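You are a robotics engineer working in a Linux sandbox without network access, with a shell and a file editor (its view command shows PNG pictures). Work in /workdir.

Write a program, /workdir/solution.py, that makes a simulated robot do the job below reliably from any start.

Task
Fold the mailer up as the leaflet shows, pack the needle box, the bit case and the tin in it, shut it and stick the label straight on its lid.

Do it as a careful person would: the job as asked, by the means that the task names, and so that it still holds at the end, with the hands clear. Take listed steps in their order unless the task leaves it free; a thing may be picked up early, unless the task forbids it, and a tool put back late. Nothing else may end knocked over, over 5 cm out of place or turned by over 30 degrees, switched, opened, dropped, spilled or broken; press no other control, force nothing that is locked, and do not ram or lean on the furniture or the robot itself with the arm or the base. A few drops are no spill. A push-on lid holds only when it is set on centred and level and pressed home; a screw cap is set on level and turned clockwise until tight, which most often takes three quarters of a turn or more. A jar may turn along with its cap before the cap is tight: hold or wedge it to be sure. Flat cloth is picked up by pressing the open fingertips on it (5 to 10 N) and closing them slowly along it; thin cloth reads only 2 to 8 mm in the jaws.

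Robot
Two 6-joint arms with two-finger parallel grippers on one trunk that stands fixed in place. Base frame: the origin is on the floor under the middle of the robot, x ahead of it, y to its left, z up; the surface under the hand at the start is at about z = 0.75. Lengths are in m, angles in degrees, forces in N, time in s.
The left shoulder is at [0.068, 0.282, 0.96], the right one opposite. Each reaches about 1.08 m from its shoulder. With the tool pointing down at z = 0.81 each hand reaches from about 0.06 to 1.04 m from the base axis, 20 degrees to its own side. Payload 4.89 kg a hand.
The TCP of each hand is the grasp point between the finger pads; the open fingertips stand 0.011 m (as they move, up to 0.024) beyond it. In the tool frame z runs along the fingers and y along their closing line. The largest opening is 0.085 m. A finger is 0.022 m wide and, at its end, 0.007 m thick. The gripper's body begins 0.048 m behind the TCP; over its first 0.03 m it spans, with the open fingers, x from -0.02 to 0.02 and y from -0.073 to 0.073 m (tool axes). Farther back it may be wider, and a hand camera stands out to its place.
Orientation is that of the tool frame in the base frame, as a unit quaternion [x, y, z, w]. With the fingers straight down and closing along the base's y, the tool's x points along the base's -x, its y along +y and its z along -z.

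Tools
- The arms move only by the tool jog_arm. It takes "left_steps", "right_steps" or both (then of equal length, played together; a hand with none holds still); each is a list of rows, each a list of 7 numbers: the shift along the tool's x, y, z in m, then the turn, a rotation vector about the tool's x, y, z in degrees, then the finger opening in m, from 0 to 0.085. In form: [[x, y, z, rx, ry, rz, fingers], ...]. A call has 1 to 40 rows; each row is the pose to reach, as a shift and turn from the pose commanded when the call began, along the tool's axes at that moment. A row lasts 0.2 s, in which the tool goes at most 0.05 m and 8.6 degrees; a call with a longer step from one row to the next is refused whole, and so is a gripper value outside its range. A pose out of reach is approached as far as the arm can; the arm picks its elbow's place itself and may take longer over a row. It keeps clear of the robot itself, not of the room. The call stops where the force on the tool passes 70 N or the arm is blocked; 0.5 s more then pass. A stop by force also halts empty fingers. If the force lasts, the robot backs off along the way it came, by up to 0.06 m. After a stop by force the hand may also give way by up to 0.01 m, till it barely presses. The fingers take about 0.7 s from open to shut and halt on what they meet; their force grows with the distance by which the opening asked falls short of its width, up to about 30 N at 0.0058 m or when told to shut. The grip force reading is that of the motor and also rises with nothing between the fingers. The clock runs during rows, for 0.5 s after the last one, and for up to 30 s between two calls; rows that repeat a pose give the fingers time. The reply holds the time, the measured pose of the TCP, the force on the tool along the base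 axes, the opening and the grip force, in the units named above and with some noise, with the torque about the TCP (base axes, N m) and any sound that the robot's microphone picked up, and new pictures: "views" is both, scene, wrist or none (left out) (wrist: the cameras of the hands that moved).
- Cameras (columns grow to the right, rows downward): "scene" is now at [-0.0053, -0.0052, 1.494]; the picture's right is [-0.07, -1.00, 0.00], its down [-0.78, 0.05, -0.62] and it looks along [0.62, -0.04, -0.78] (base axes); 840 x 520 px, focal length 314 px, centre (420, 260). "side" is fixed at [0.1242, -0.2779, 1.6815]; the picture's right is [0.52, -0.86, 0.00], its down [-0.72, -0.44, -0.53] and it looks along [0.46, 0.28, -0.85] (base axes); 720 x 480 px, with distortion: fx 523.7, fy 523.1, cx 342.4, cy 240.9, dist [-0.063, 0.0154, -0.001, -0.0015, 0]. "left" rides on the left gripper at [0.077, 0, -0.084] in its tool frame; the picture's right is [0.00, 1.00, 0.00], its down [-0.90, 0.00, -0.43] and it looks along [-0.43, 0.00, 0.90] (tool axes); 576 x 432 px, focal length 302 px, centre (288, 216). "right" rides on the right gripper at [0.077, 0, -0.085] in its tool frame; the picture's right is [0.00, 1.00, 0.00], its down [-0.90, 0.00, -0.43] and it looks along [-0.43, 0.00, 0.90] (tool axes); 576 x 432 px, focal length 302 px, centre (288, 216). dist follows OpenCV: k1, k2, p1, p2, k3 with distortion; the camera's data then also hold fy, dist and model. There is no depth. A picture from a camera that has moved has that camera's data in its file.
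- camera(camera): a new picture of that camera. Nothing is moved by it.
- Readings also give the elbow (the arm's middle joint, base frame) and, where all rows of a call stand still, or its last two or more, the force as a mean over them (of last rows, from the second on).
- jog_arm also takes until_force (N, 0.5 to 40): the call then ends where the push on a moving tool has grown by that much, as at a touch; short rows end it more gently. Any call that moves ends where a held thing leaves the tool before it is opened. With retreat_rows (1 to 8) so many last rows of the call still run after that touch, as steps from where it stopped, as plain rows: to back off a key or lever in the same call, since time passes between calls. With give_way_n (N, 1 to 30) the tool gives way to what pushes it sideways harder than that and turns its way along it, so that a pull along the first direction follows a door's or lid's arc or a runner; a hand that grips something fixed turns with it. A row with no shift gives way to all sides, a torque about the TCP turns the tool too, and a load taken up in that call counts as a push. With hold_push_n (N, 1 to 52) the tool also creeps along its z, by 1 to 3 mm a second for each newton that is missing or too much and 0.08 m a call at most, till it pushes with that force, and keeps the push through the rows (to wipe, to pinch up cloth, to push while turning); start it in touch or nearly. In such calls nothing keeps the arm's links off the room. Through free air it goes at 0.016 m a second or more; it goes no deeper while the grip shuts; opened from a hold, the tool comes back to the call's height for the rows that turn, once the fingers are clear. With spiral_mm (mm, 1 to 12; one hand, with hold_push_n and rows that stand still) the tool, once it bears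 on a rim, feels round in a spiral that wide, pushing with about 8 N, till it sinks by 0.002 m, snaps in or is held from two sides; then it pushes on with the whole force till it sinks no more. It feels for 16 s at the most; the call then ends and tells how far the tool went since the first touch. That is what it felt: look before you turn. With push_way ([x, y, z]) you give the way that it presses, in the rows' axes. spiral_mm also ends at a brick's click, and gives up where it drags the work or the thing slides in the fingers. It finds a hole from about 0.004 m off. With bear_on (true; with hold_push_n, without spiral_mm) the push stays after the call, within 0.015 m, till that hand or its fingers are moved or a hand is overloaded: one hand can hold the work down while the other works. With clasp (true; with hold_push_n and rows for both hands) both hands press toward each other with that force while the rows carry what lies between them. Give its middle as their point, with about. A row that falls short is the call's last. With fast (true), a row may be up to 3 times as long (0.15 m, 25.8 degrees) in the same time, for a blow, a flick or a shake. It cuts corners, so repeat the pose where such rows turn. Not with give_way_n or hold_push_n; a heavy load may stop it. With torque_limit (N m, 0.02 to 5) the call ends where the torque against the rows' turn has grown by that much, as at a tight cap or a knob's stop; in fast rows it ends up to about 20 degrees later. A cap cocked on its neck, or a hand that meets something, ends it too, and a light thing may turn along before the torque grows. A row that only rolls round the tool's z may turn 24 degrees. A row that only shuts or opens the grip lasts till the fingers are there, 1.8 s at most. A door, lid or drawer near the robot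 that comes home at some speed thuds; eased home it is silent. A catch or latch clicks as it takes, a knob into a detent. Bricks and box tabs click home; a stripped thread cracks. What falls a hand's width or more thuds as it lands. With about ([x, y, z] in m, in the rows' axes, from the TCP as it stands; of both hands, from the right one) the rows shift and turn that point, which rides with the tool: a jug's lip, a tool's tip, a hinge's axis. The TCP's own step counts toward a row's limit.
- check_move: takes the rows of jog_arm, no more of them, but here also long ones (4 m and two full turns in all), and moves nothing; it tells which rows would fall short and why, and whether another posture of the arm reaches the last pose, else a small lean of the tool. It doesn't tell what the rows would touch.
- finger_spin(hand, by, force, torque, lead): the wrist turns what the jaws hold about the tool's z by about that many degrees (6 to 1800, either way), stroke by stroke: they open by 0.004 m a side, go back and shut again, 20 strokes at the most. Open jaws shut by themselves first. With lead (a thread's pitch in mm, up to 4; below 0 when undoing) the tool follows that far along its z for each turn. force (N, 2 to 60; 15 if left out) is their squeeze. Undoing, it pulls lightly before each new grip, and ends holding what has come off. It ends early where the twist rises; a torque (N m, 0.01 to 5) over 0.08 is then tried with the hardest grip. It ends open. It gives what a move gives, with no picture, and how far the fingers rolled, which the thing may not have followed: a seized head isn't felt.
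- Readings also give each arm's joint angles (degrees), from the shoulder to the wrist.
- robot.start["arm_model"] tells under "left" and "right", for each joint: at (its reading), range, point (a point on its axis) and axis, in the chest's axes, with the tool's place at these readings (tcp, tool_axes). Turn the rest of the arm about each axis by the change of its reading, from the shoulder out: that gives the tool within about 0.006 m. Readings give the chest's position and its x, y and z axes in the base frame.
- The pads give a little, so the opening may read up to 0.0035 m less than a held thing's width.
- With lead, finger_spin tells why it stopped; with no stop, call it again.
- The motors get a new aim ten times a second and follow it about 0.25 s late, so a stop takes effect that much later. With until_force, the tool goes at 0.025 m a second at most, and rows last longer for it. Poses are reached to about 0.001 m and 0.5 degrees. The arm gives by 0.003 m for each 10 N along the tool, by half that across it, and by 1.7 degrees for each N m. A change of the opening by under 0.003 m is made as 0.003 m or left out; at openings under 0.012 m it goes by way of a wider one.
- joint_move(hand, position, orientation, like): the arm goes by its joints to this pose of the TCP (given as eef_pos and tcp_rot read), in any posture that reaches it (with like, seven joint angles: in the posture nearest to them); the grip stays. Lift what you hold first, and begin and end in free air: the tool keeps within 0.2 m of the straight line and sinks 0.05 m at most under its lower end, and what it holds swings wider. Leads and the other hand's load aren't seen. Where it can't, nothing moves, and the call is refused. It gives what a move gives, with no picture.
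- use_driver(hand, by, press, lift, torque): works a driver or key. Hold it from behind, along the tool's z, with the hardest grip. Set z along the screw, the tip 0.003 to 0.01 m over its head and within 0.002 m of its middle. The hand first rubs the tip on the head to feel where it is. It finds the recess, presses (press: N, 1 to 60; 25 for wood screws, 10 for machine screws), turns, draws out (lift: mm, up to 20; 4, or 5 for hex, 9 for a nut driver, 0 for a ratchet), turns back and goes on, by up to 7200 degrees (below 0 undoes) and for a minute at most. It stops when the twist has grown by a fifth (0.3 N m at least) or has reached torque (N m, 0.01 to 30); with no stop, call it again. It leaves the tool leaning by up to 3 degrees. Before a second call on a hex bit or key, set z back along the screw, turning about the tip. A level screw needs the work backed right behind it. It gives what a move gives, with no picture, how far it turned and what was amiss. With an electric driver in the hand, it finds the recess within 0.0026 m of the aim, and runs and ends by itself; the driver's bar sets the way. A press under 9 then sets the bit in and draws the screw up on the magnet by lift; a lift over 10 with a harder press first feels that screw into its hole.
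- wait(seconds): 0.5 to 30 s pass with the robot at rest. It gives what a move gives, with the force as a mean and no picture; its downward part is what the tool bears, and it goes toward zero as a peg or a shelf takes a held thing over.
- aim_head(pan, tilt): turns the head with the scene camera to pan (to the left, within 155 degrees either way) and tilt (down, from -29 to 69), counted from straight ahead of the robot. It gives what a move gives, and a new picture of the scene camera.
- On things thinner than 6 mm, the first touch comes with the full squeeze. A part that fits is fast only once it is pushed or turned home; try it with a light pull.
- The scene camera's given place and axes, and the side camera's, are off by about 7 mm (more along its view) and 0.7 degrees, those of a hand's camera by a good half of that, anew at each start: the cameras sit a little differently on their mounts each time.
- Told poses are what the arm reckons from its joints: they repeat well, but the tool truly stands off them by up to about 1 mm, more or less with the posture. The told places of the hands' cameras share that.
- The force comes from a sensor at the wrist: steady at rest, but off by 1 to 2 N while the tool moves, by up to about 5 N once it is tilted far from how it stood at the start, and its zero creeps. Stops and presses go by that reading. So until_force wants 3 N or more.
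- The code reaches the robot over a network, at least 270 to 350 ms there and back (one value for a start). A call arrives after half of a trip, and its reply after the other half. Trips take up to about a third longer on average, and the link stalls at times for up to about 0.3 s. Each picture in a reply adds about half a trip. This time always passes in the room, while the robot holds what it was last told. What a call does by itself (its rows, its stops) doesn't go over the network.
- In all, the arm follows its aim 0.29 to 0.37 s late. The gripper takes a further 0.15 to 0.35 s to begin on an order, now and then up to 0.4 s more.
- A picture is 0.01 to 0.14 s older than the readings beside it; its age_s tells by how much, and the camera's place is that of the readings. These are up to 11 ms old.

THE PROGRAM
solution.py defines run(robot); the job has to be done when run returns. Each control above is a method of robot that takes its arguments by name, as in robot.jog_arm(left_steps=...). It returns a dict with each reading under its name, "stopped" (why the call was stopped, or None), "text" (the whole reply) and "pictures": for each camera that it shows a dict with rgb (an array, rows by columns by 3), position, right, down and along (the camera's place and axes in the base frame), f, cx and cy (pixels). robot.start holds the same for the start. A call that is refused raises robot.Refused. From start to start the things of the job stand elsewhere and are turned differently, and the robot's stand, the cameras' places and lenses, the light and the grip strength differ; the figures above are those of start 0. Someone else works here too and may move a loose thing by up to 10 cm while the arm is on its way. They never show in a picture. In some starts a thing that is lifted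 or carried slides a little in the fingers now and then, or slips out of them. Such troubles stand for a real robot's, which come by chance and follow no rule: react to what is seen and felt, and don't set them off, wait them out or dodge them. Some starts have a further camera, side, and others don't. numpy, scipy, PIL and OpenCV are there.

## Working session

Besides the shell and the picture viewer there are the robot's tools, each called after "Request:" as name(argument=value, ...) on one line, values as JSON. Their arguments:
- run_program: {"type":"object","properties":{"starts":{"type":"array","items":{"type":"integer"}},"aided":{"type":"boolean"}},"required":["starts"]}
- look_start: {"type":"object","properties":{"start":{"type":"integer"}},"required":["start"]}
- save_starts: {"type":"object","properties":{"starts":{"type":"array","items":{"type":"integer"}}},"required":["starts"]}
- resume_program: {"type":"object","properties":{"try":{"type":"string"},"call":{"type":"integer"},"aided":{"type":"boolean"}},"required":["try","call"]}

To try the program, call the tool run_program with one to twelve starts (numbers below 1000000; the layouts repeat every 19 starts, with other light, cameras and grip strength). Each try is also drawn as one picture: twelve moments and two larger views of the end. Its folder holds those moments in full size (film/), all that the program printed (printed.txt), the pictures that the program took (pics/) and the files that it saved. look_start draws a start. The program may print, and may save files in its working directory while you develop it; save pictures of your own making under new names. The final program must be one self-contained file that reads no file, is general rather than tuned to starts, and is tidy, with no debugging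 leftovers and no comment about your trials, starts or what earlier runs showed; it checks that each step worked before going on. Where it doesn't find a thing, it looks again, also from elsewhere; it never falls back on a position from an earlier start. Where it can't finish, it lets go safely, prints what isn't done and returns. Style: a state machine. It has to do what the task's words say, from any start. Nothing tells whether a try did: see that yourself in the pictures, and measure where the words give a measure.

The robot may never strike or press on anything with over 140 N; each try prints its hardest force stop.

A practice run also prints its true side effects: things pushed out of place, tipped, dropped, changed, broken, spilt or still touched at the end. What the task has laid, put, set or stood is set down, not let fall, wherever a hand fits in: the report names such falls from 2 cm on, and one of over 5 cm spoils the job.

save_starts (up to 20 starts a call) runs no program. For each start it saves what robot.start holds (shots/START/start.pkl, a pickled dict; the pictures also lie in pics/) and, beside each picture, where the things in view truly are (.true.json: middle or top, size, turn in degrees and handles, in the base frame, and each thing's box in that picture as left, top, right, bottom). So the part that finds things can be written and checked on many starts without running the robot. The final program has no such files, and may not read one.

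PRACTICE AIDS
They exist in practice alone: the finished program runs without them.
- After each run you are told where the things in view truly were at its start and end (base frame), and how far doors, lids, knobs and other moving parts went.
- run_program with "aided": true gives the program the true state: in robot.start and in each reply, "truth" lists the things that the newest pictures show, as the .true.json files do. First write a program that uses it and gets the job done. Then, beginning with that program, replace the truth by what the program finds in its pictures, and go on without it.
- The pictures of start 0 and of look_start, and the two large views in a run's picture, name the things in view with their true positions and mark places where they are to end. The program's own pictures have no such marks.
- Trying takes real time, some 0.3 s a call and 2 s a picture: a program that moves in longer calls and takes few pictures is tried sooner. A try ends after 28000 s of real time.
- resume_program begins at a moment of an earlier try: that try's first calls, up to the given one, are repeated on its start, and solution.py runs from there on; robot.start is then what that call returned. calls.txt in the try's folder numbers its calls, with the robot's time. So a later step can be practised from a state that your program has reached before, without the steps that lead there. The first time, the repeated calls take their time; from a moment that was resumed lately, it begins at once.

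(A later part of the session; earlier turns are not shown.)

View /tmp/a.png

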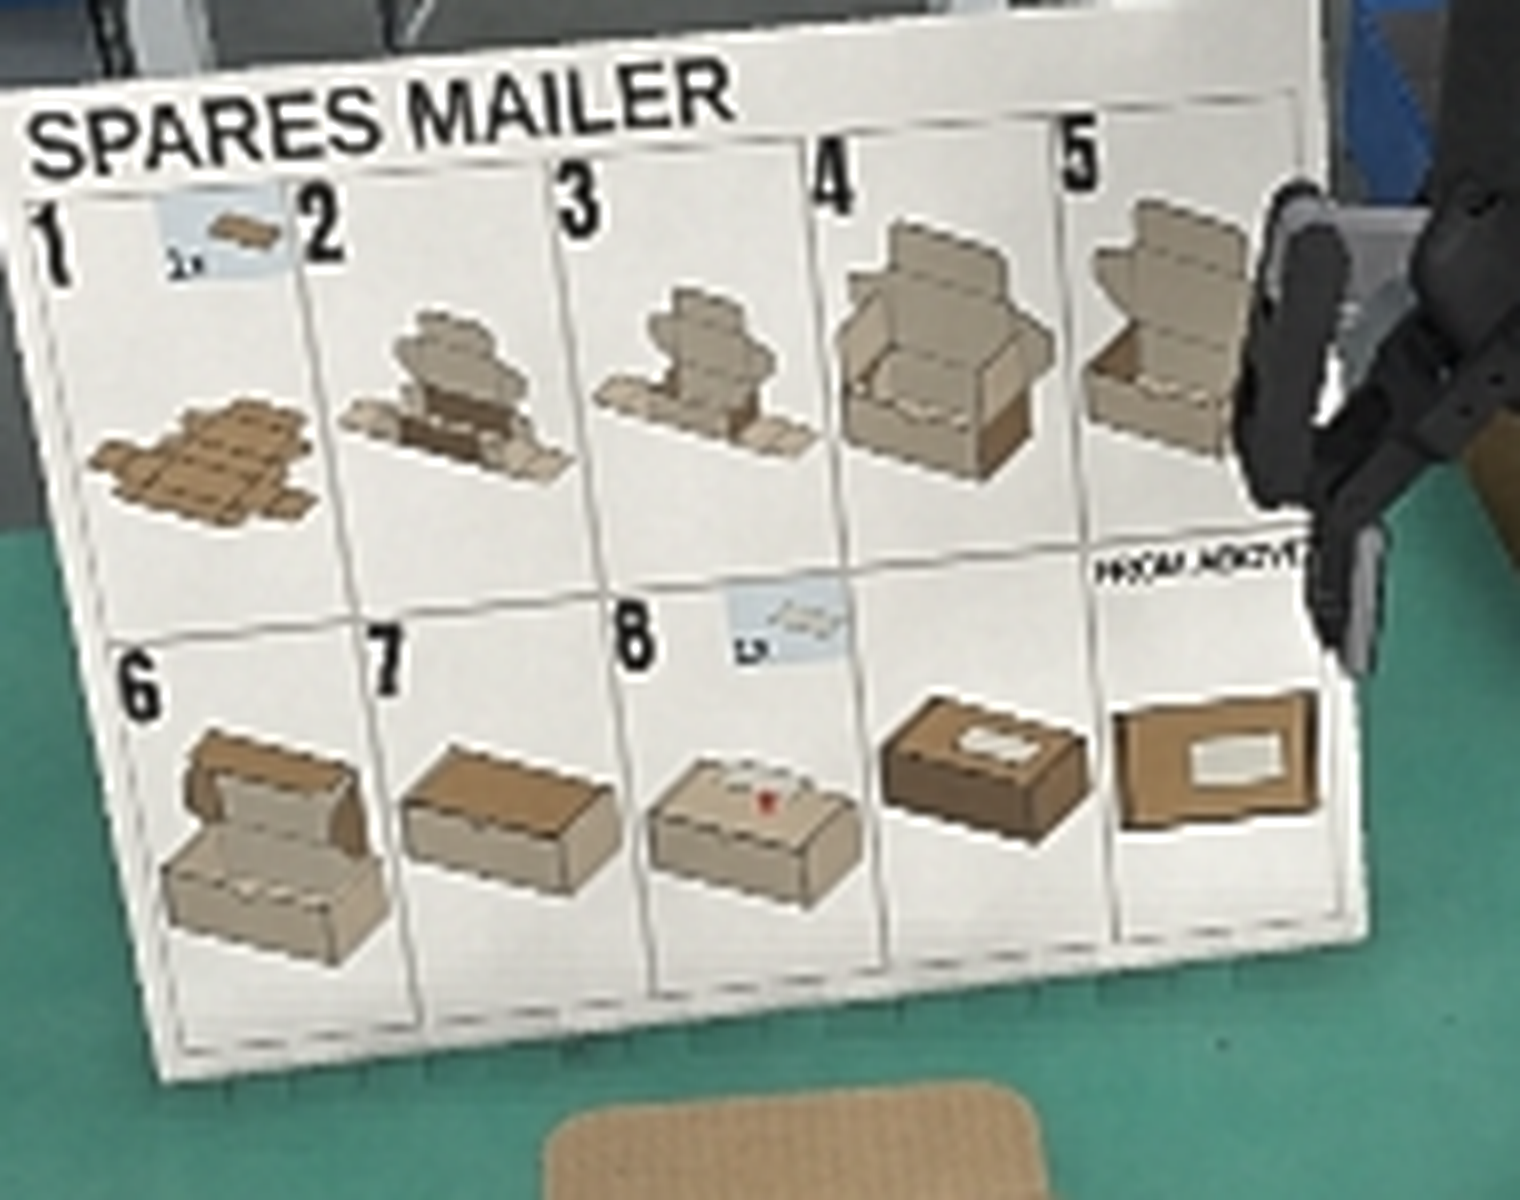

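```bash
mkdir -p /workdir/dev && cd /workdir && grep -l "mailer leaflet" shots/*/pics/*.true.json | head -3; python3 - <<'E'
import json,glob
for f in glob.glob('/workdir/shots/*/pics/*.true.json'):
    for t in json.load(open(f))['things']:
        if t['name']=='mailer leaflet': print(f,t)
E
cat > dev/lib0.py <<'E'
import numpy as np, cv2, json, pickle
from scipy.spatial.transform import Rotation as Rot, Slerp

def unit(v):
    v=np.asarray(v,float); return v/np.linalg.norm(v)
def frame_zy(z,y):
    z=unit(z); y=np.asarray(y,float); y=unit(y-z*(y@z)); return np.column_stack([np.cross(y,z),y,z])
def frame_zx(z,x):
    z=unit(z); x=np.asarray(x,float); x=unit(x-z*(x@z)); return np.column_stack([x,np.cross(z,x),z])
def rot(axis,deg): return Rot.from_rotvec(unit(axis)*np.radians(deg)).as_matrix()
CAM_P=np.array([0.077,0,-0.084]); CAM_R=np.column_stack([[0,1,0],unit([-0.9,0,-0.43]),unit([-0.43,0,0.9])])
def cam_pose(eye,target,right):
    z=unit(np.array(target)-eye); C=frame_zx(z,right); R=C@CAM_R.T
    return np.array(eye)-R@CAM_P,R

class Bot:
    def __init__(s,robot):
        s.r=robot; s.last=robot.start; s.cmd={}; s.gap={}
        for h in('left','right'):
            s.sync(h); s.gap[h]=min(0.085,max(0,s.last[h+'_finger_gap']))
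        s.n=0
    def pose(s,h): return np.array(s.last[h+'_eef_pos']),Rot.from_quat(s.last[h+'_tcp_rot']).as_matrix()
    def sync(s,h): s.cmd[h]=s.pose(h)
    def force(s,h): return np.array(s.last[h+'_contact_force'])
    def play(s,paths,**kw):
        """paths: hand -> list of (p,R,gap), one per row."""
        n=max(len(v) for v in paths.values())
        paths={h:list(v)+[v[-1]]*(n-len(v)) for h,v in paths.items()}
        for i in range(0,n,40):
            args={}
            for h,v in paths.items():
                p0,R0=s.cmd[h]
                args[h+'_steps']=[[*map(float,R0.T@(p-p0)),*map(float,np.degrees(Rot.from_matrix(R0.T@R).as_rotvec())),float(g)] for p,R,g in v[i:i+40]]
            k=dict(kw)
            if i+40<n: k.pop('views',None)
            s.last=s.r.jog_arm(**args,**k); s.n+=1
            for h,v in paths.items():
                p,R,g=v[i:i+40][-1]; s.cmd[h]=(p,R); s.gap[h]=g
            if s.last['stopped']:
                print('STOP',s.last['stopped'])
                for h in paths: s.sync(h)
                break
        return s.last
    def line(s,h,keys,v=0.04,w=8.0):
        out=[]; p0,R0=s.cmd[h]; g0=s.gap[h]
        for key in keys:
            p,R,g=key[:3]
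            vv=key[3] if len(key)>3 else v
            p=p0 if p is None else np.asarray(p,float); R=R0 if R is None else R; g=g0 if g is None else g
            rv=Rot.from_matrix(R0.T@R).as_rotvec()
            n=int(max(1,np.ceil(np.linalg.norm(p-p0)/vv),np.ceil(np.degrees(np.linalg.norm(rv))/w)))
            for i in range(1,n+1):
                t=i/n; out.append((p0+(p-p0)*t,R0@Rot.from_rotvec(rv*t).as_matrix(),g))
            p0,R0,g0=p,R,g
        return out
    def go(s,v=0.04,w=8.0,left=None,right=None,**kw):
        paths={h:s.line(h,k,v,w) for h,k in(('left',left),('right',right)) if k}
        r=s.play(paths,**kw)
        for h in paths:
            p,R=s.pose(h); e=p-s.cmd[h][0]; a=np.degrees(Rot.from_matrix(R.T@s.cmd[h][1]).magnitude())
            if np.linalg.norm(e)>0.003 or a>2: print('  off',h,np.round(e*1000,1),round(a,1),'F',s.force(h))
        return r
E
cat > dev/e1.py <<'E'
def run(robot):
    import time
    b=Bot(robot)
    sc=robot.start['pictures']['scene']
    def ground(u,v,z=0.75):
        d=sc['along']+sc['right']*(u-sc['cx'])/sc['f']+sc['down']*(v-sc['cy'])/sc['f']
        return sc['position']+d*(z-sc['position'][2])/d[2]
    A=ground(310.5,185); B=ground(461,167)
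    print(A,B)
    mid=(A+B)/2; ex=unit(B-A); n=np.cross(ex,[0,0,1.]); 
    up=unit(np.array([0,0,1.])-0.3*n); nn=np.cross(ex,up)
    c=mid+up*0.13
    def shot(h,eye,tg,right):
        p,R=cam_pose(np.array(eye),tg,right)
        r=b.go(**{h:[(p,R,0.085)]},views='wrist'); print(h,np.round(p,3),r['clock'],r[h+'_joint angles']); return r
    b.go(left=[([0.5,0.45,1.05],None,None)])
    for dx,du,d in[(0,0,0.30),(-0.12,0.04,0.19),(0,0.04,0.19),(0.12,0.04,0.19),(0.12,-0.05,0.19),(0,-0.05,0.19),(-0.12,-0.05,0.19)]:
        t=c+ex*dx+up*du
        shot('right',t+unit(nn+0.35*up)*d,t-up*0.01,-ex)
    m=np.array([0.556,-0.055,0.753])
    for dx,dy,hh in[(0.08,0,0.40),(0.0,0.13,0.2),(0.0,-0.13,0.2),(0.18,-0.05,0.2),(0.18,0.05,0.2)]:
        t=m+[dx,dy,0]
        shot('right',t+[0,0,hh],t,[0,1,0])
    L=np.array([0.564,-0.394,0.826])
    b.go(right=[([0.55,-0.38,1.0],None,None)])
    shot('right',L+[-0.02,0,0.2],L+[0.02,0,0],[0,1,0])
    shot('right',L+[-0.15,-0.05,0.08],L+[0.02,0,0],[0,1,0])
    shot('right',L+[-0.17,-0.06,0.0],L+[0.02,0,0],[0,1,0])
    b.go(right=[([0.45,-0.45,1.0],None,None)])
    shot('right',L+[0.03,-0.2,0.06],L+[0.02,0,-0.01],[-1,0.3,0])
    print(robot.camera(camera='scene')['text'])
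    print(b.last['text'])
E
cat dev/lib0.py dev/e1.py > solution.py
```

```text
shots/10/pics/000_left.true.json
shots/10/pics/000_right.true.json
shots/10/pics/000_scene.true.json
/workdir/shots/10/pics/000_side.true.json {'name': 'mailer leaflet', 'centre': [0.915, -0.021, 0.883], 'size': [0.42, 0.193, 0.265], 'yaw': -95.0, 'tilt': 0, 'foot_top_z': [0.75, 1.015], 'box': [419, 58, 674, 301]}
/workdir/shots/10/pics/000_scene.true.json {'name': 'mailer leaflet', 'centre': [0.915, -0.021, 0.883], 'size': [0.42, 0.193, 0.265], 'yaw': -95.0, 'tilt': 0, 'foot_top_z': [0.75, 1.015], 'box': [346, 41, 510, 173]}
/workdir/shots/10/pics/000_right.true.json {'name': 'mailer leaflet', 'centre': [0.915, -0.021, 0.883], 'size': [0.42, 0.193, 0.265], 'yaw': -95.0, 'tilt': 0, 'foot_top_z': [0.75, 1.015], 'box': [240, 236, 576, 432]}
/workdir/shots/10/pics/000_left.true.json {'name': 'mailer leaflet', 'centre': [0.915, -0.021, 0.883], 'size': [0.42, 0.193, 0.265], 'yaw': -95.0, 'tilt': 0, 'foot_top_z': [0.75, 1.015], 'box': [0, 306, 264, 432]}
```

Request:
run_program(starts=[4], aided=true)

```text
start 4: the program ran to its end; ended at 44 s after 20 calls; force stops 1, the hardest at 81 N; side effects: none; picture: runs/002_start4/film.png
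truly, at the start (base frame, m): mailer middle [0.556, -0.055, 0.752], turned -92.0 degrees; needle box middle [0.53, 0.261, 0.759], turned 130.0 degrees; mailer inside top [0.56, -0.055, 0.753], turned -92.0 degrees; bit case middle [0.663, 0.202, 0.758], turned 38.0 degrees; tin middle [0.766, 0.273, 0.758], turned 42.0 degrees; label middle [0.564, -0.394, 0.826], turned -69.0 degrees; mailer left inner wall middle [0.564, 0.151, 0.752], turned to -0.0 degrees (shut 90.0, open 0.0); mailer left wall top middle [0.562, 0.115, 0.752], turned to -0.0 degrees (shut 90.0, open 0.0); mailer left outer wall middle [0.561, 0.077, 0.752], turned to 0.0 degrees (shut 90.0, open 0.0); label feeder middle [0.621, -0.372, 0.787], turned -69.0 degrees; mailer left back ear middle [0.647, 0.06, 0.752], turned to -0.0 degrees (shut 90.0, open 0.0); mailer right back ear middle [0.638, -0.177, 0.752], turned to -0.0 degrees (shut 90.0, open 0.0); mailer right wall top middle [0.549, -0.225, 0.752], turned to -0.0 degrees (shut 90.0, open 0.0); mailer right inner wall middle [0.548, -0.261, 0.752], turned to -0.0 degrees (shut 90.0, open 0.0); mailer right outer wall middle [0.551, -0.187, 0.752], turned to 0.0 degrees (shut 90.0, open 0.0); mailer left front ear middle [0.474, 0.067, 0.752], turned to 0.0 degrees (shut 90.0, open 0.0)
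truly, at the end (base frame, m): mailer middle [0.556, -0.055, 0.752], turned -92.0 degrees; needle box middle [0.53, 0.261, 0.759], turned 130.0 degrees; mailer inside top [0.56, -0.055, 0.753], turned -92.0 degrees; bit case middle [0.663, 0.202, 0.758], turned 38.0 degrees; tin middle [0.766, 0.273, 0.758], turned 42.0 degrees; label middle [0.564, -0.394, 0.826], turned -69.0 degrees; label feeder middle [0.621, -0.372, 0.787], turned -69.0 degrees; mailer right inner wall middle [0.548, -0.261, 0.752], turned to -0.0 degrees (shut 90.0, open 0.0); mailer right wall top middle [0.549, -0.225, 0.752], turned to -0.0 degrees (shut 90.0, open 0.0); mailer right outer wall middle [0.551, -0.187, 0.752], turned to 0.0 degrees (shut 90.0, open 0.0); mailer right back ear middle [0.638, -0.177, 0.752], turned to -0.0 degrees (shut 90.0, open 0.0); mailer right lid wing middle [0.725, -0.174, 0.751], turned to 0.0 degrees (shut 90.0, open 0.0); mailer right front ear middle [0.465, -0.17, 0.752], turned to 0.0 degrees (shut 90.0, open 0.0); mailer back wall middle [0.644, -0.058, 0.752], turned to 0.0 degrees (shut 90.0, open 0.0); mailer lid middle [0.73, -0.062, 0.751], turned to 0.0 degrees (shut 90.0, open 0.0); mailer left inner wall middle [0.564, 0.151, 0.752], turned to -0.0 degrees (shut 90.0, open 0.0)
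truly, parts that move: mailer left inner wall turns from 90 (shut) to 0 (open) degrees: -0 at the start, -0 to -0 on the way, -0 at the end; mailer left wall top turns from 90 (shut) to 0 (open) degrees: -0 at the start, -0 to -0 on the way, -0 at the end; mailer left outer wall turns from 90 (shut) to 0 (open) degrees: 0 at the start, 0 to 0 on the way, 0 at the end; mailer left back ear turns from 90 (shut) to 0 (open) degrees: -0 at the start, -0 to -0 on the way, -0 at the end; mailer right back ear turns from 90 (shut) to 0 (open) degrees: -0 at the start, -0 to -0 on the way, -0 at the end; mailer right wall top turns from 90 (shut) to 0 (open) degrees: -0 at the start, -0 to -0 on the way, -0 at the end; mailer right inner wall turns from 90 (shut) to 0 (open) degrees: -0 at the start, -0 to -0 on the way, -0 at the end; mailer right outer wall turns from 90 (shut) to 0 (open) degrees: 0 at the start, 0 to 0 on the way, 0 at the end
[7.9, 44.2, 0.0, 61.8, 131.7, 92.5, 5.4]
right [ 0.877 -0.18   0.896] 11.8 [8.1, 45.6, 0.0, 72.9, 144.2, 92.7, 5.6]
right [ 0.873 -0.06   0.896] 13.6 [17.0, 51.2, 0.0, 62.0, 138.1, 96.6, 13.7]
right [0.87  0.06  0.896] 16.3 [25.0, 60.4, 0.0, 44.0, 128.3, 99.8, 21.0]
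right [ 0.669 -0.055  1.044] 19.8 [17.5, 47.2, 0.0, 34.8, 57.4, 82.7, 15.8]
right [0.589 0.075 0.844] 22.3 [28.5, 51.1, 0.0, 57.7, 85.8, 78.3, 25.9]
right [ 0.589 -0.185  0.844] 24.8 [8.9, 34.3, 0.0, 87.5, 96.5, 86.1, 7.9]
right [ 0.769 -0.105  0.844] 27.0 [12.4, 64.1, 0.0, 32.0, 70.9, 84.9, 11.1]
  off right [ -2.1 -11.7  -1.6] 0.3 F [ 0.   2.  -1.3]
right [ 0.769 -0.005  0.844] 28.7 [18.0, 79.4, 0.0, 1.2, 56.4, 82.5, 16.2]
  off right [ -3.  -12.1  -3.4] 0.4 F [-0.1  2.1 -1.4]
  off right [ -2.5 -11.8  -2.7] 0.2 F [ 0.   1.  -0.2]
right [ 0.598 -0.394  0.926] 34.0 [-11.8, 18.5, 0.0, 99.0, 103.6, 92.6, -11.5]
  off right [ -1.7 -11.5  -3.6] 0.1 F [ 1.6 -3.1  2.4]
right [ 0.523 -0.416  0.891] 36.6 [-36.1, 4.5, 0.0, 150.2, 179.6, 57.0, -39.8]
  off right [ 8.3 -8.7 10.1] 10.3 F [ 1.4 -3.3  2.8]
right [ 0.498 -0.421  0.859] 38.4 [-45.5, 24.2, 0.0, 159.6, 215.8, 42.9, -45.9]
  off right [  56.2   20.  -130.9] 10.2 F [ 1.4 -3.4  2.6]
STOP stopped in row 10 (right hand): the force on the tool passed its limit at 81 N (the readings are from after the stop); the commanded pose is now the measured one
right [ 0.592 -0.48   0.881] 43.6 [-33.7, 38.6, 0.0, 102.7, 106.8, 55.8, -120.8]
taken
clock: 43.6
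left_eef_pos: [0.4995, 0.4504, 1.0502]
left_tcp_rot: [0.0, 1.0, 0.0, 0.0]
left_contact_force: [0.3, 0.2, 0.0]
left_ft_torque: [-0.02, 0.03, 0.0]
left_finger_gap: 0.0853
left_gripper_force: 0.0
left_joint angles: [-21.6, -8.4, 0.0, 111.4, 103.0, 90.0, -21.6]
left_elbow: [0.0049, 0.391, 1.3802]
right_eef_pos: [0.6082, -0.4607, 0.765]
right_tcp_rot: [-0.566, 0.722, 0.339, 0.211]
right_contact_force: [-4.6, -2.2, 9.8]
right_ft_torque: [-0.26, 0.02, 0.08]
right_finger_gap: 0.0825
right_gripper_force: 0.1
right_joint angles: [-33.7, 38.6, 0.0, 102.7, 106.8, 55.8, -120.8]
right_elbow: [0.2841, -0.5609, 1.2919]
right joints allow a turn about the tool's z of: [290.0, -50.0]
chest position: [-0.0002, 0.0003, 0.9598]
chest axes: [[1.0, 0.0, 0.0003], [0.0, 1.0, -0.0001], [-0.0003, 0.0001, 1.0]]
head pan, tilt: [-8.7, 51.2]
stops so far: 1, the hardest at 81 N
stopped in row 10 (right hand): the force on the tool passed its limit at 81 N (the readings are from after the stop); the commanded pose is now the measured one
```

```bash
cd /workdir; ls runs/002_start4 runs/002_start4/pics; cat runs/002_start4/calls.txt | cut -c1-200; head -8 runs/002_start4/printed.txt
cat > dev/mont.py <<'E'
import sys
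from PIL import Image, ImageDraw
def mont(files,out,cols=3,rot=True,scale=1.0):
    ims=[]
    for f in files:
        im=Image.open(f).convert('RGB')
        if rot and ('_left' in f or '_right' in f): im=im.rotate(180)
        if scale!=1: im=im.resize((int(im.width*scale),int(im.height*scale)),Image.LANCZOS)
        d=ImageDraw.Draw(im); d.rectangle((0,0,110,12),fill='black'); d.text((2,0),f.split('/')[-1],fill='yellow'); ims.append(im)
    W=max(i.width for i in ims);H=max(i.height for i in ims)
    o=Image.new('RGB',(W*min(cols,len(ims)),H*((len(ims)+cols-1)//cols)))
    for i,im in enumerate(ims): o.paste(im,((i%cols)*W,(i//cols)*H))
    o.save(out)
if __name__=='__main__':
    a=sys.argv[1:]; cols=3; scale=1.0; rot=True
    while a[0].startswith('-'):
        if a[0]=='-c': cols=int(a[1]); a=a[2:]
        elif a[0]=='-s': scale=float(a[1]); a=a[2:]
        elif a[0]=='-n': rot=False; a=a[1:]
    mont(a,'/tmp/m.png',cols,rot,scale)
E
python3 dev/mont.py $(ls runs/002_start4/pics/*right.png | sed -n 2,7p)
```

```text
runs/002_start4:
calls.txt
film
film.png
pics
printed.txt
solution.py

runs/002_start4/pics:
000_left.json
000_left.png
000_right.json
000_right.png
000_scene.json
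000_scene.png
000_side.json
000_side.png
002_right.json
002_right.png
003_right.json
003_right.png
005_right.json
005_right.png
006_right.json
006_right.png
007_right.json
007_right.png
009_right.json
009_right.png
010_right.json
010_right.png
011_right.json
011_right.png
013_right.json
013_right.png
014_right.json
014_right.png
016_right.json
016_right.png
017_right.json
017_right.png
020_right.json
020_right.png
021_right.json
021_right.png
022_right.json
022_right.png
025_right.json
025_right.png
027_scene.json
027_scene.png
1 2.3 s jog_arm
2 4.7 s jog_arm
3 6.6 s jog_arm
4 8.3 s jog_arm
5 10.1 s jog_arm
6 11.8 s jog_arm
7 13.6 s jog_arm
8 16.3 s jog_arm
9 19.8 s jog_arm
10 22.3 s jog_arm
11 24.8 s jog_arm
12 27.0 s jog_arm
13 28.7 s jog_arm
14 32.4 s jog_arm
15 34.0 s jog_arm
16 36.6 s jog_arm
17 38.4 s jog_arm
18 39.7 s jog_arm
19 43.6 s jog_arm
20 44.1 s camera
[0.89181382 0.15204054 0.75      ] [ 0.90490082 -0.27041304  0.75      ]
right [ 0.8   -0.062  1.01 ] 4.7 [18.7, 35.8, 0.0, 72.3, 133.7, 97.4, 15.0]
right [0.896 0.061 0.982] 6.6 [24.4, 63.3, 0.0, 25.3, 112.5, 99.6, 20.4]
right [ 0.899 -0.059  0.982] 8.3 [16.6, 50.8, 0.0, 49.7, 125.6, 96.2, 13.2]
right [ 0.903 -0.179  0.982] 10.1 [7.9, 44.2, 0.0, 61.8, 131.7, 92.5, 5.4]
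right [ 0.877 -0.18   0.896] 11.8 [8.1, 45.6, 0.0, 72.9, 144.2, 92.7, 5.6]
right [ 0.873 -0.06   0.896] 13.6 [17.0, 51.2, 0.0, 62.0, 138.1, 96.6, 13.7]
right [0.87  0.06  0.896] 16.3 [25.0, 60.4, 0.0, 44.0, 128.3, 99.8, 21.0]
```

View /tmp/m.png

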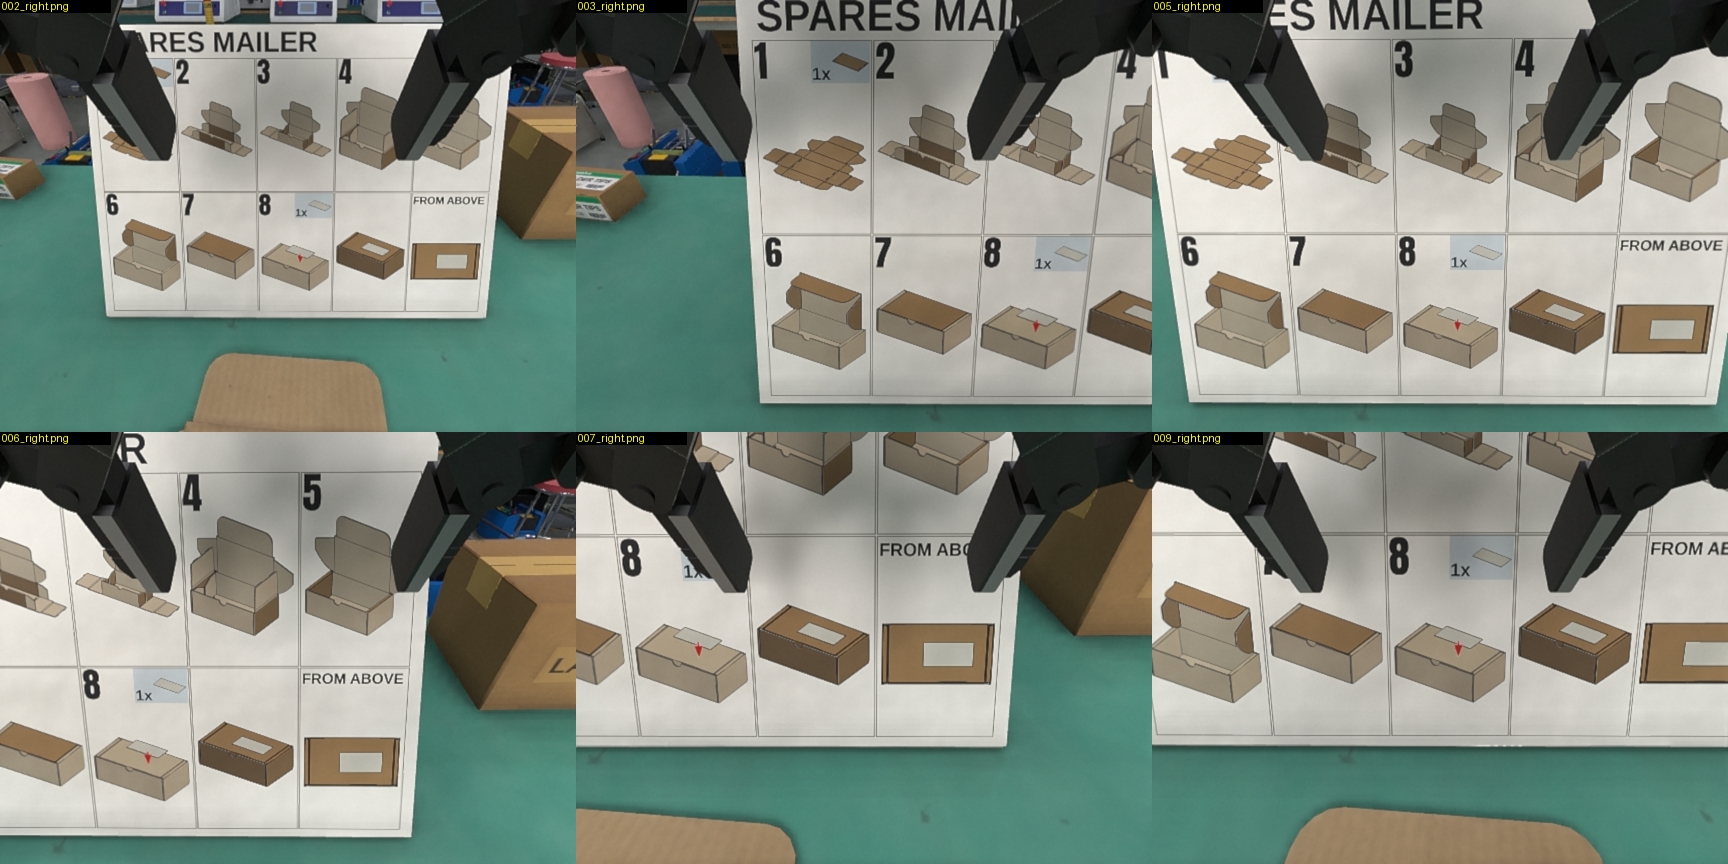

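```bash
cd /workdir; python3 - <<'E'
from PIL import Image
P='runs/002_start4/pics/'
def c(f,box,s=3):
    im=Image.open(P+f).rotate(180).crop(box); return im.resize((im.width*s,im.height*s),Image.LANCZOS)
ims=[c('003_right.png',(290,80,420,210)),c('005_right.png',(235,80,365,210)),c('006_right.png',(175,75,305,210)),c('006_right.png',(290,75,420,210)),c('009_right.png',(0,140,130,275)),c('009_right.png',(110,140,240,275)),c('007_right.png',(170,140,300,275)),c('007_right.png',(295,140,425,275))]
o=Image.new('RGB',(390*4,405*2))
for i,im in enumerate(ims): o.paste(im,((i%4)*390,(i//4)*405))
o.save('/tmp/a.png')
E
python3 dev/mont.py $(ls runs/002_start4/pics/*right.png | sed -n 9,17p)
```

```text
(no output)
```

View /tmp/a.png

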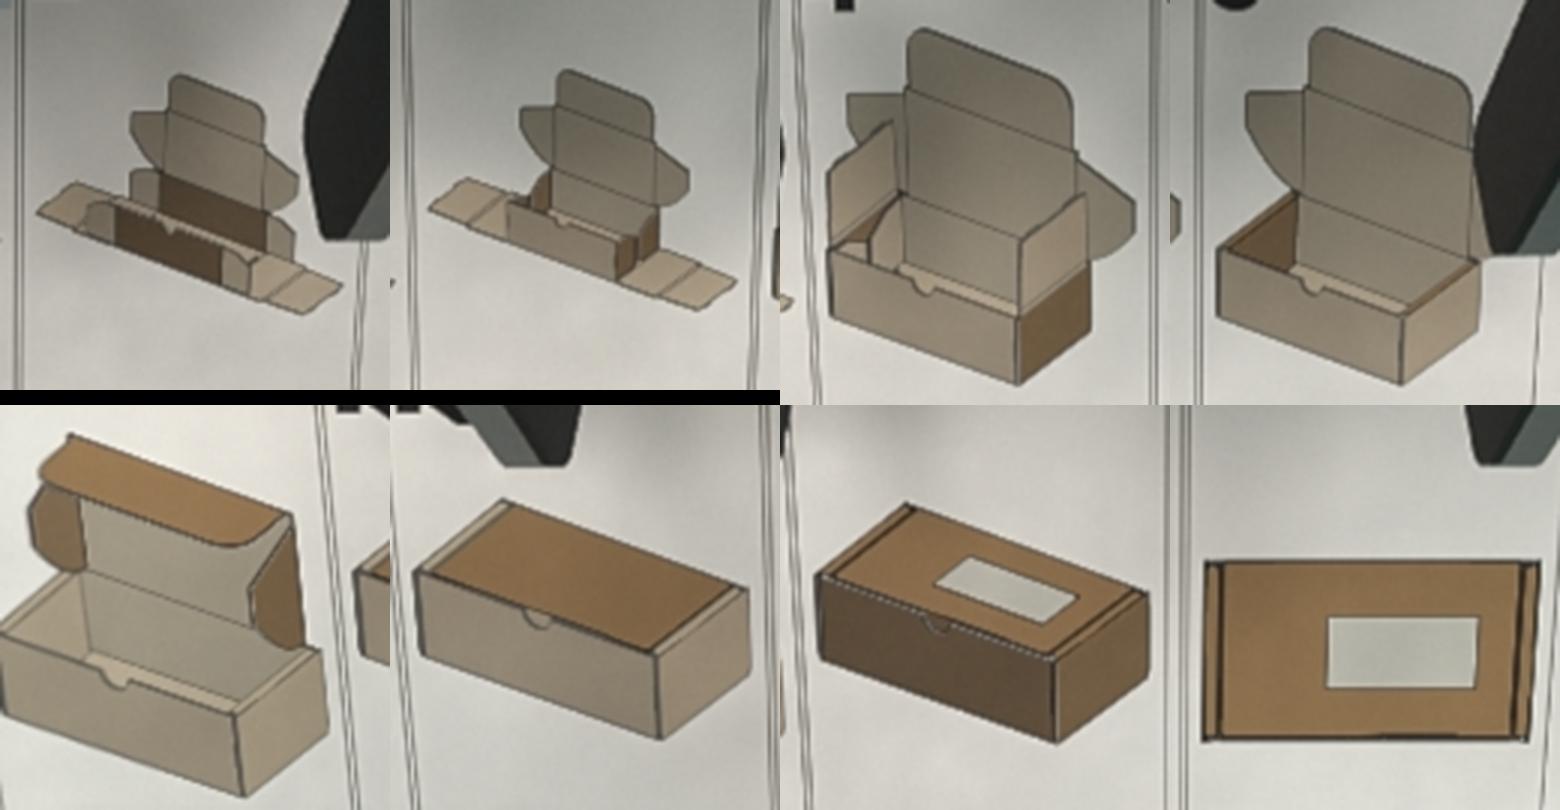

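View /tmp/m.png

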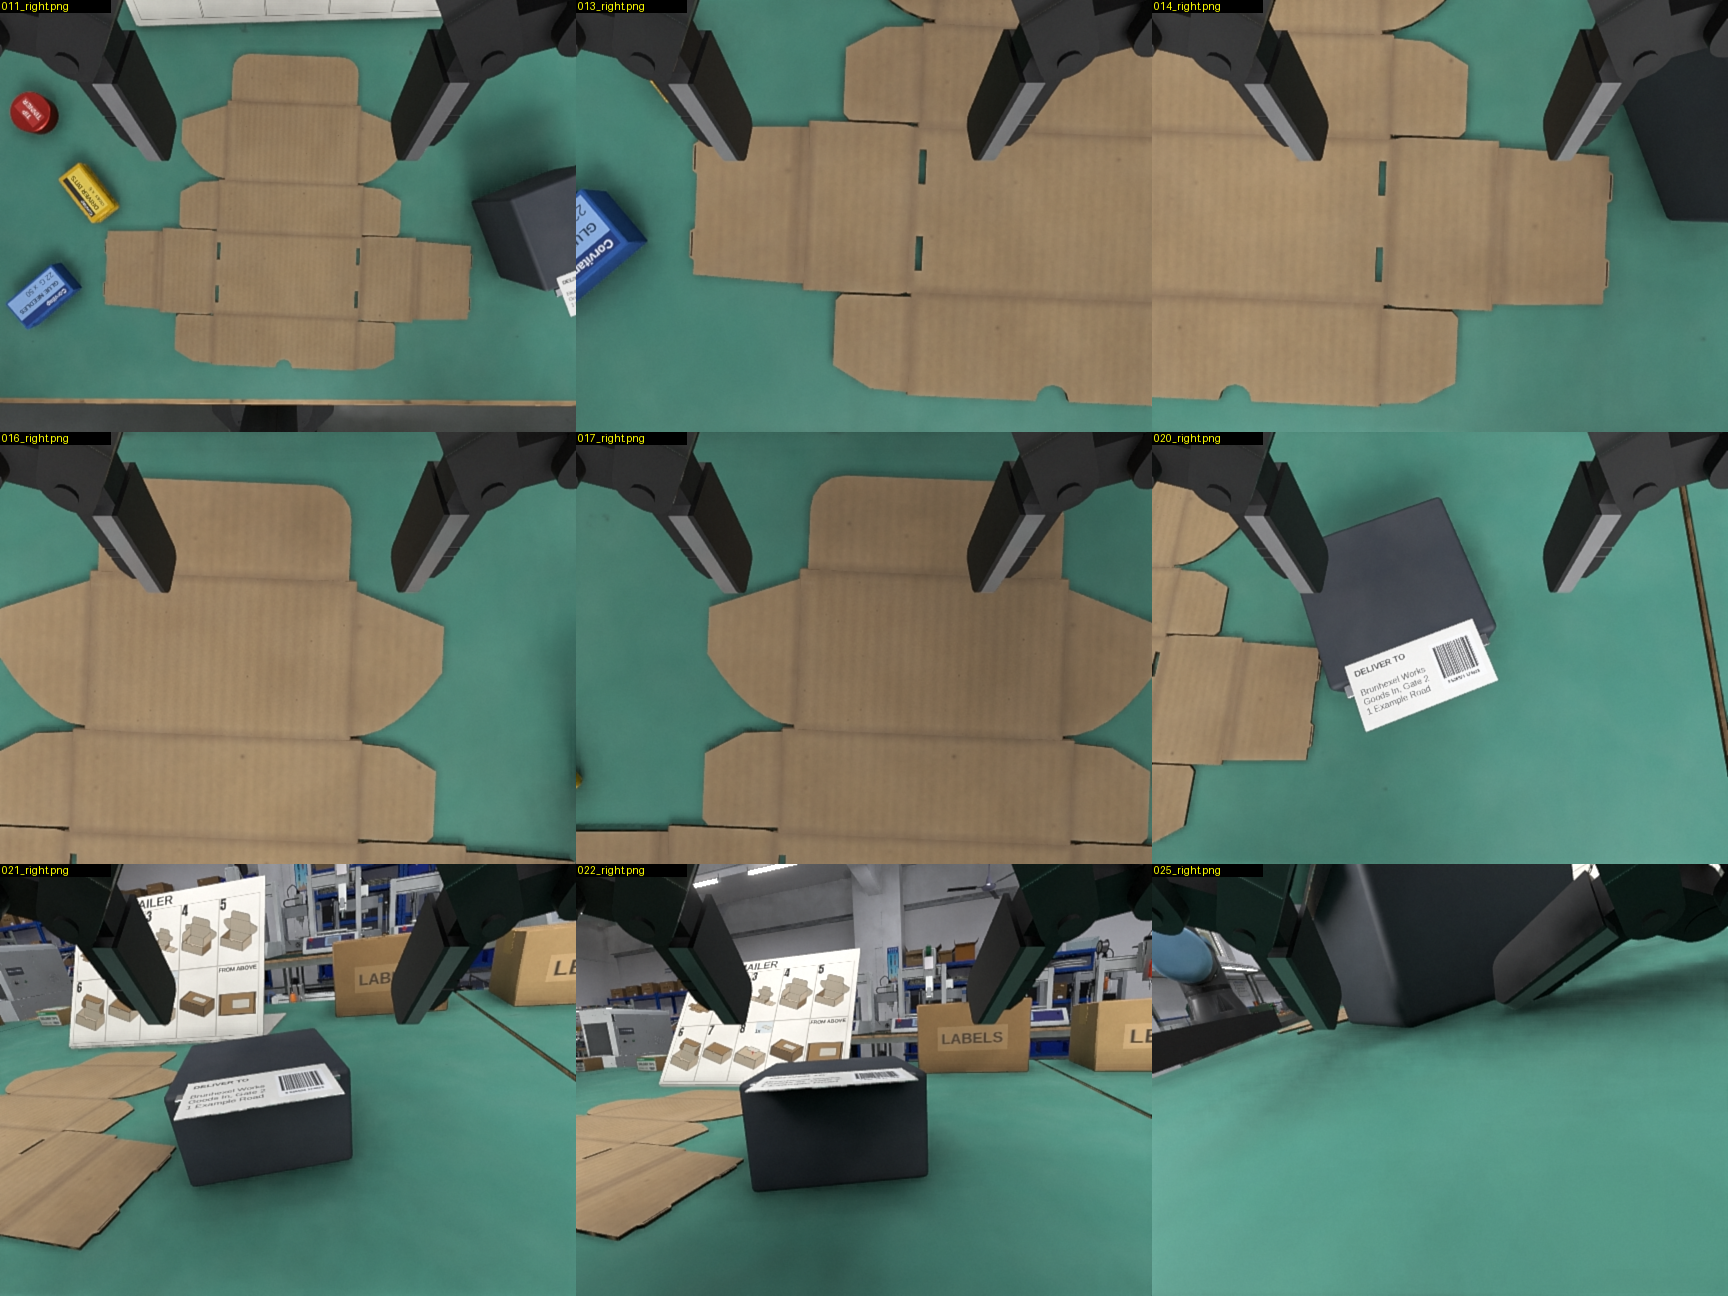

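```bash
cd /workdir; cat > dev/vis.py <<'E'
import numpy as np, cv2, json
from PIL import Image
def load(f):
    c=json.load(open(f.replace('.png','.json')))
    c={k:(np.array(v) if isinstance(v,list) else v) for k,v in c.items()}
    c['rgb']=np.array(Image.open(f).convert('RGB')); return c
def project(c,P):
    d=np.asarray(P)-c['position']; z=d@c['along']; x=d@c['right']/z; y=d@c['down']/z
    if 'dist' in c:
        k1,k2,p1,p2,k3=c['dist']; r=x*x+y*y; f=1+k1*r+k2*r*r+k3*r**3
        x,y=x*f+2*p1*x*y+p2*(r+2*x*x),y*f+p1*(r+2*y*y)+2*p2*x*y
    return np.stack([c['cx']+c['f']*x,c['cy']+c.get('fy',c['f'])*y],-1)
def rect(c,o,ex,ey,xr,yr,res):
    X,Y=np.meshgrid(np.arange(xr[0],xr[1],res)+res/2,np.arange(yr[1],yr[0],-res)-res/2)
    uv=project(c,o+X[...,None]*ex+Y[...,None]*ey).astype(np.float32)-0.5
    return cv2.remap(c['rgb'],uv[...,0],uv[...,1],cv2.INTER_CUBIC)
E
python3 - <<'E'
import sys; sys.path.insert(0,'dev')
from vis import *
a=np.radians(-92.3); ex=np.array([np.cos(a),np.sin(a),0]); ey=np.array([-np.sin(a),np.cos(a),0]); o=np.array([0.556,-0.055,0.753])
res=0.00025
A=rect(load('runs/002_start4/pics/014_right.png'),o,ex,ey,(-0.02,0.26),(-0.13,0.13),res)
B=rect(load('runs/002_start4/pics/017_right.png'),o,ex,ey,(-0.16,0.02),(0.04,0.30),res)
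def grid(im,xr,yr):
    for x in np.arange(-300,300,10):
        u=int((x/1000-xr[0])/res)
        if 0<=u<im.shape[1]:
            im[:,u]=im[:,u]*0.7+(70 if x%50==0 else 0)
            if x%20==0: cv2.putText(im,str(x),(u-10,12),0,0.4,(255,255,0))
    for y in np.arange(-300,300,10):
        v=int((yr[1]-y/1000)/res)
        if 0<=v<im.shape[0]:
            im[v]=im[v]*0.7+(70 if y%50==0 else 0)
            if y%20==0: cv2.putText(im,str(y),(0,v+4),0,0.4,(255,255,0))
grid(A,(-0.02,0.26),(-0.13,0.13)); grid(B,(-0.16,0.02),(0.04,0.30))
n=min(A.shape[0],B.shape[0])
Image.fromarray(np.hstack([A[:n],B[:n]])).save('/tmp/a.png')
E
```

```text
(no output)
```

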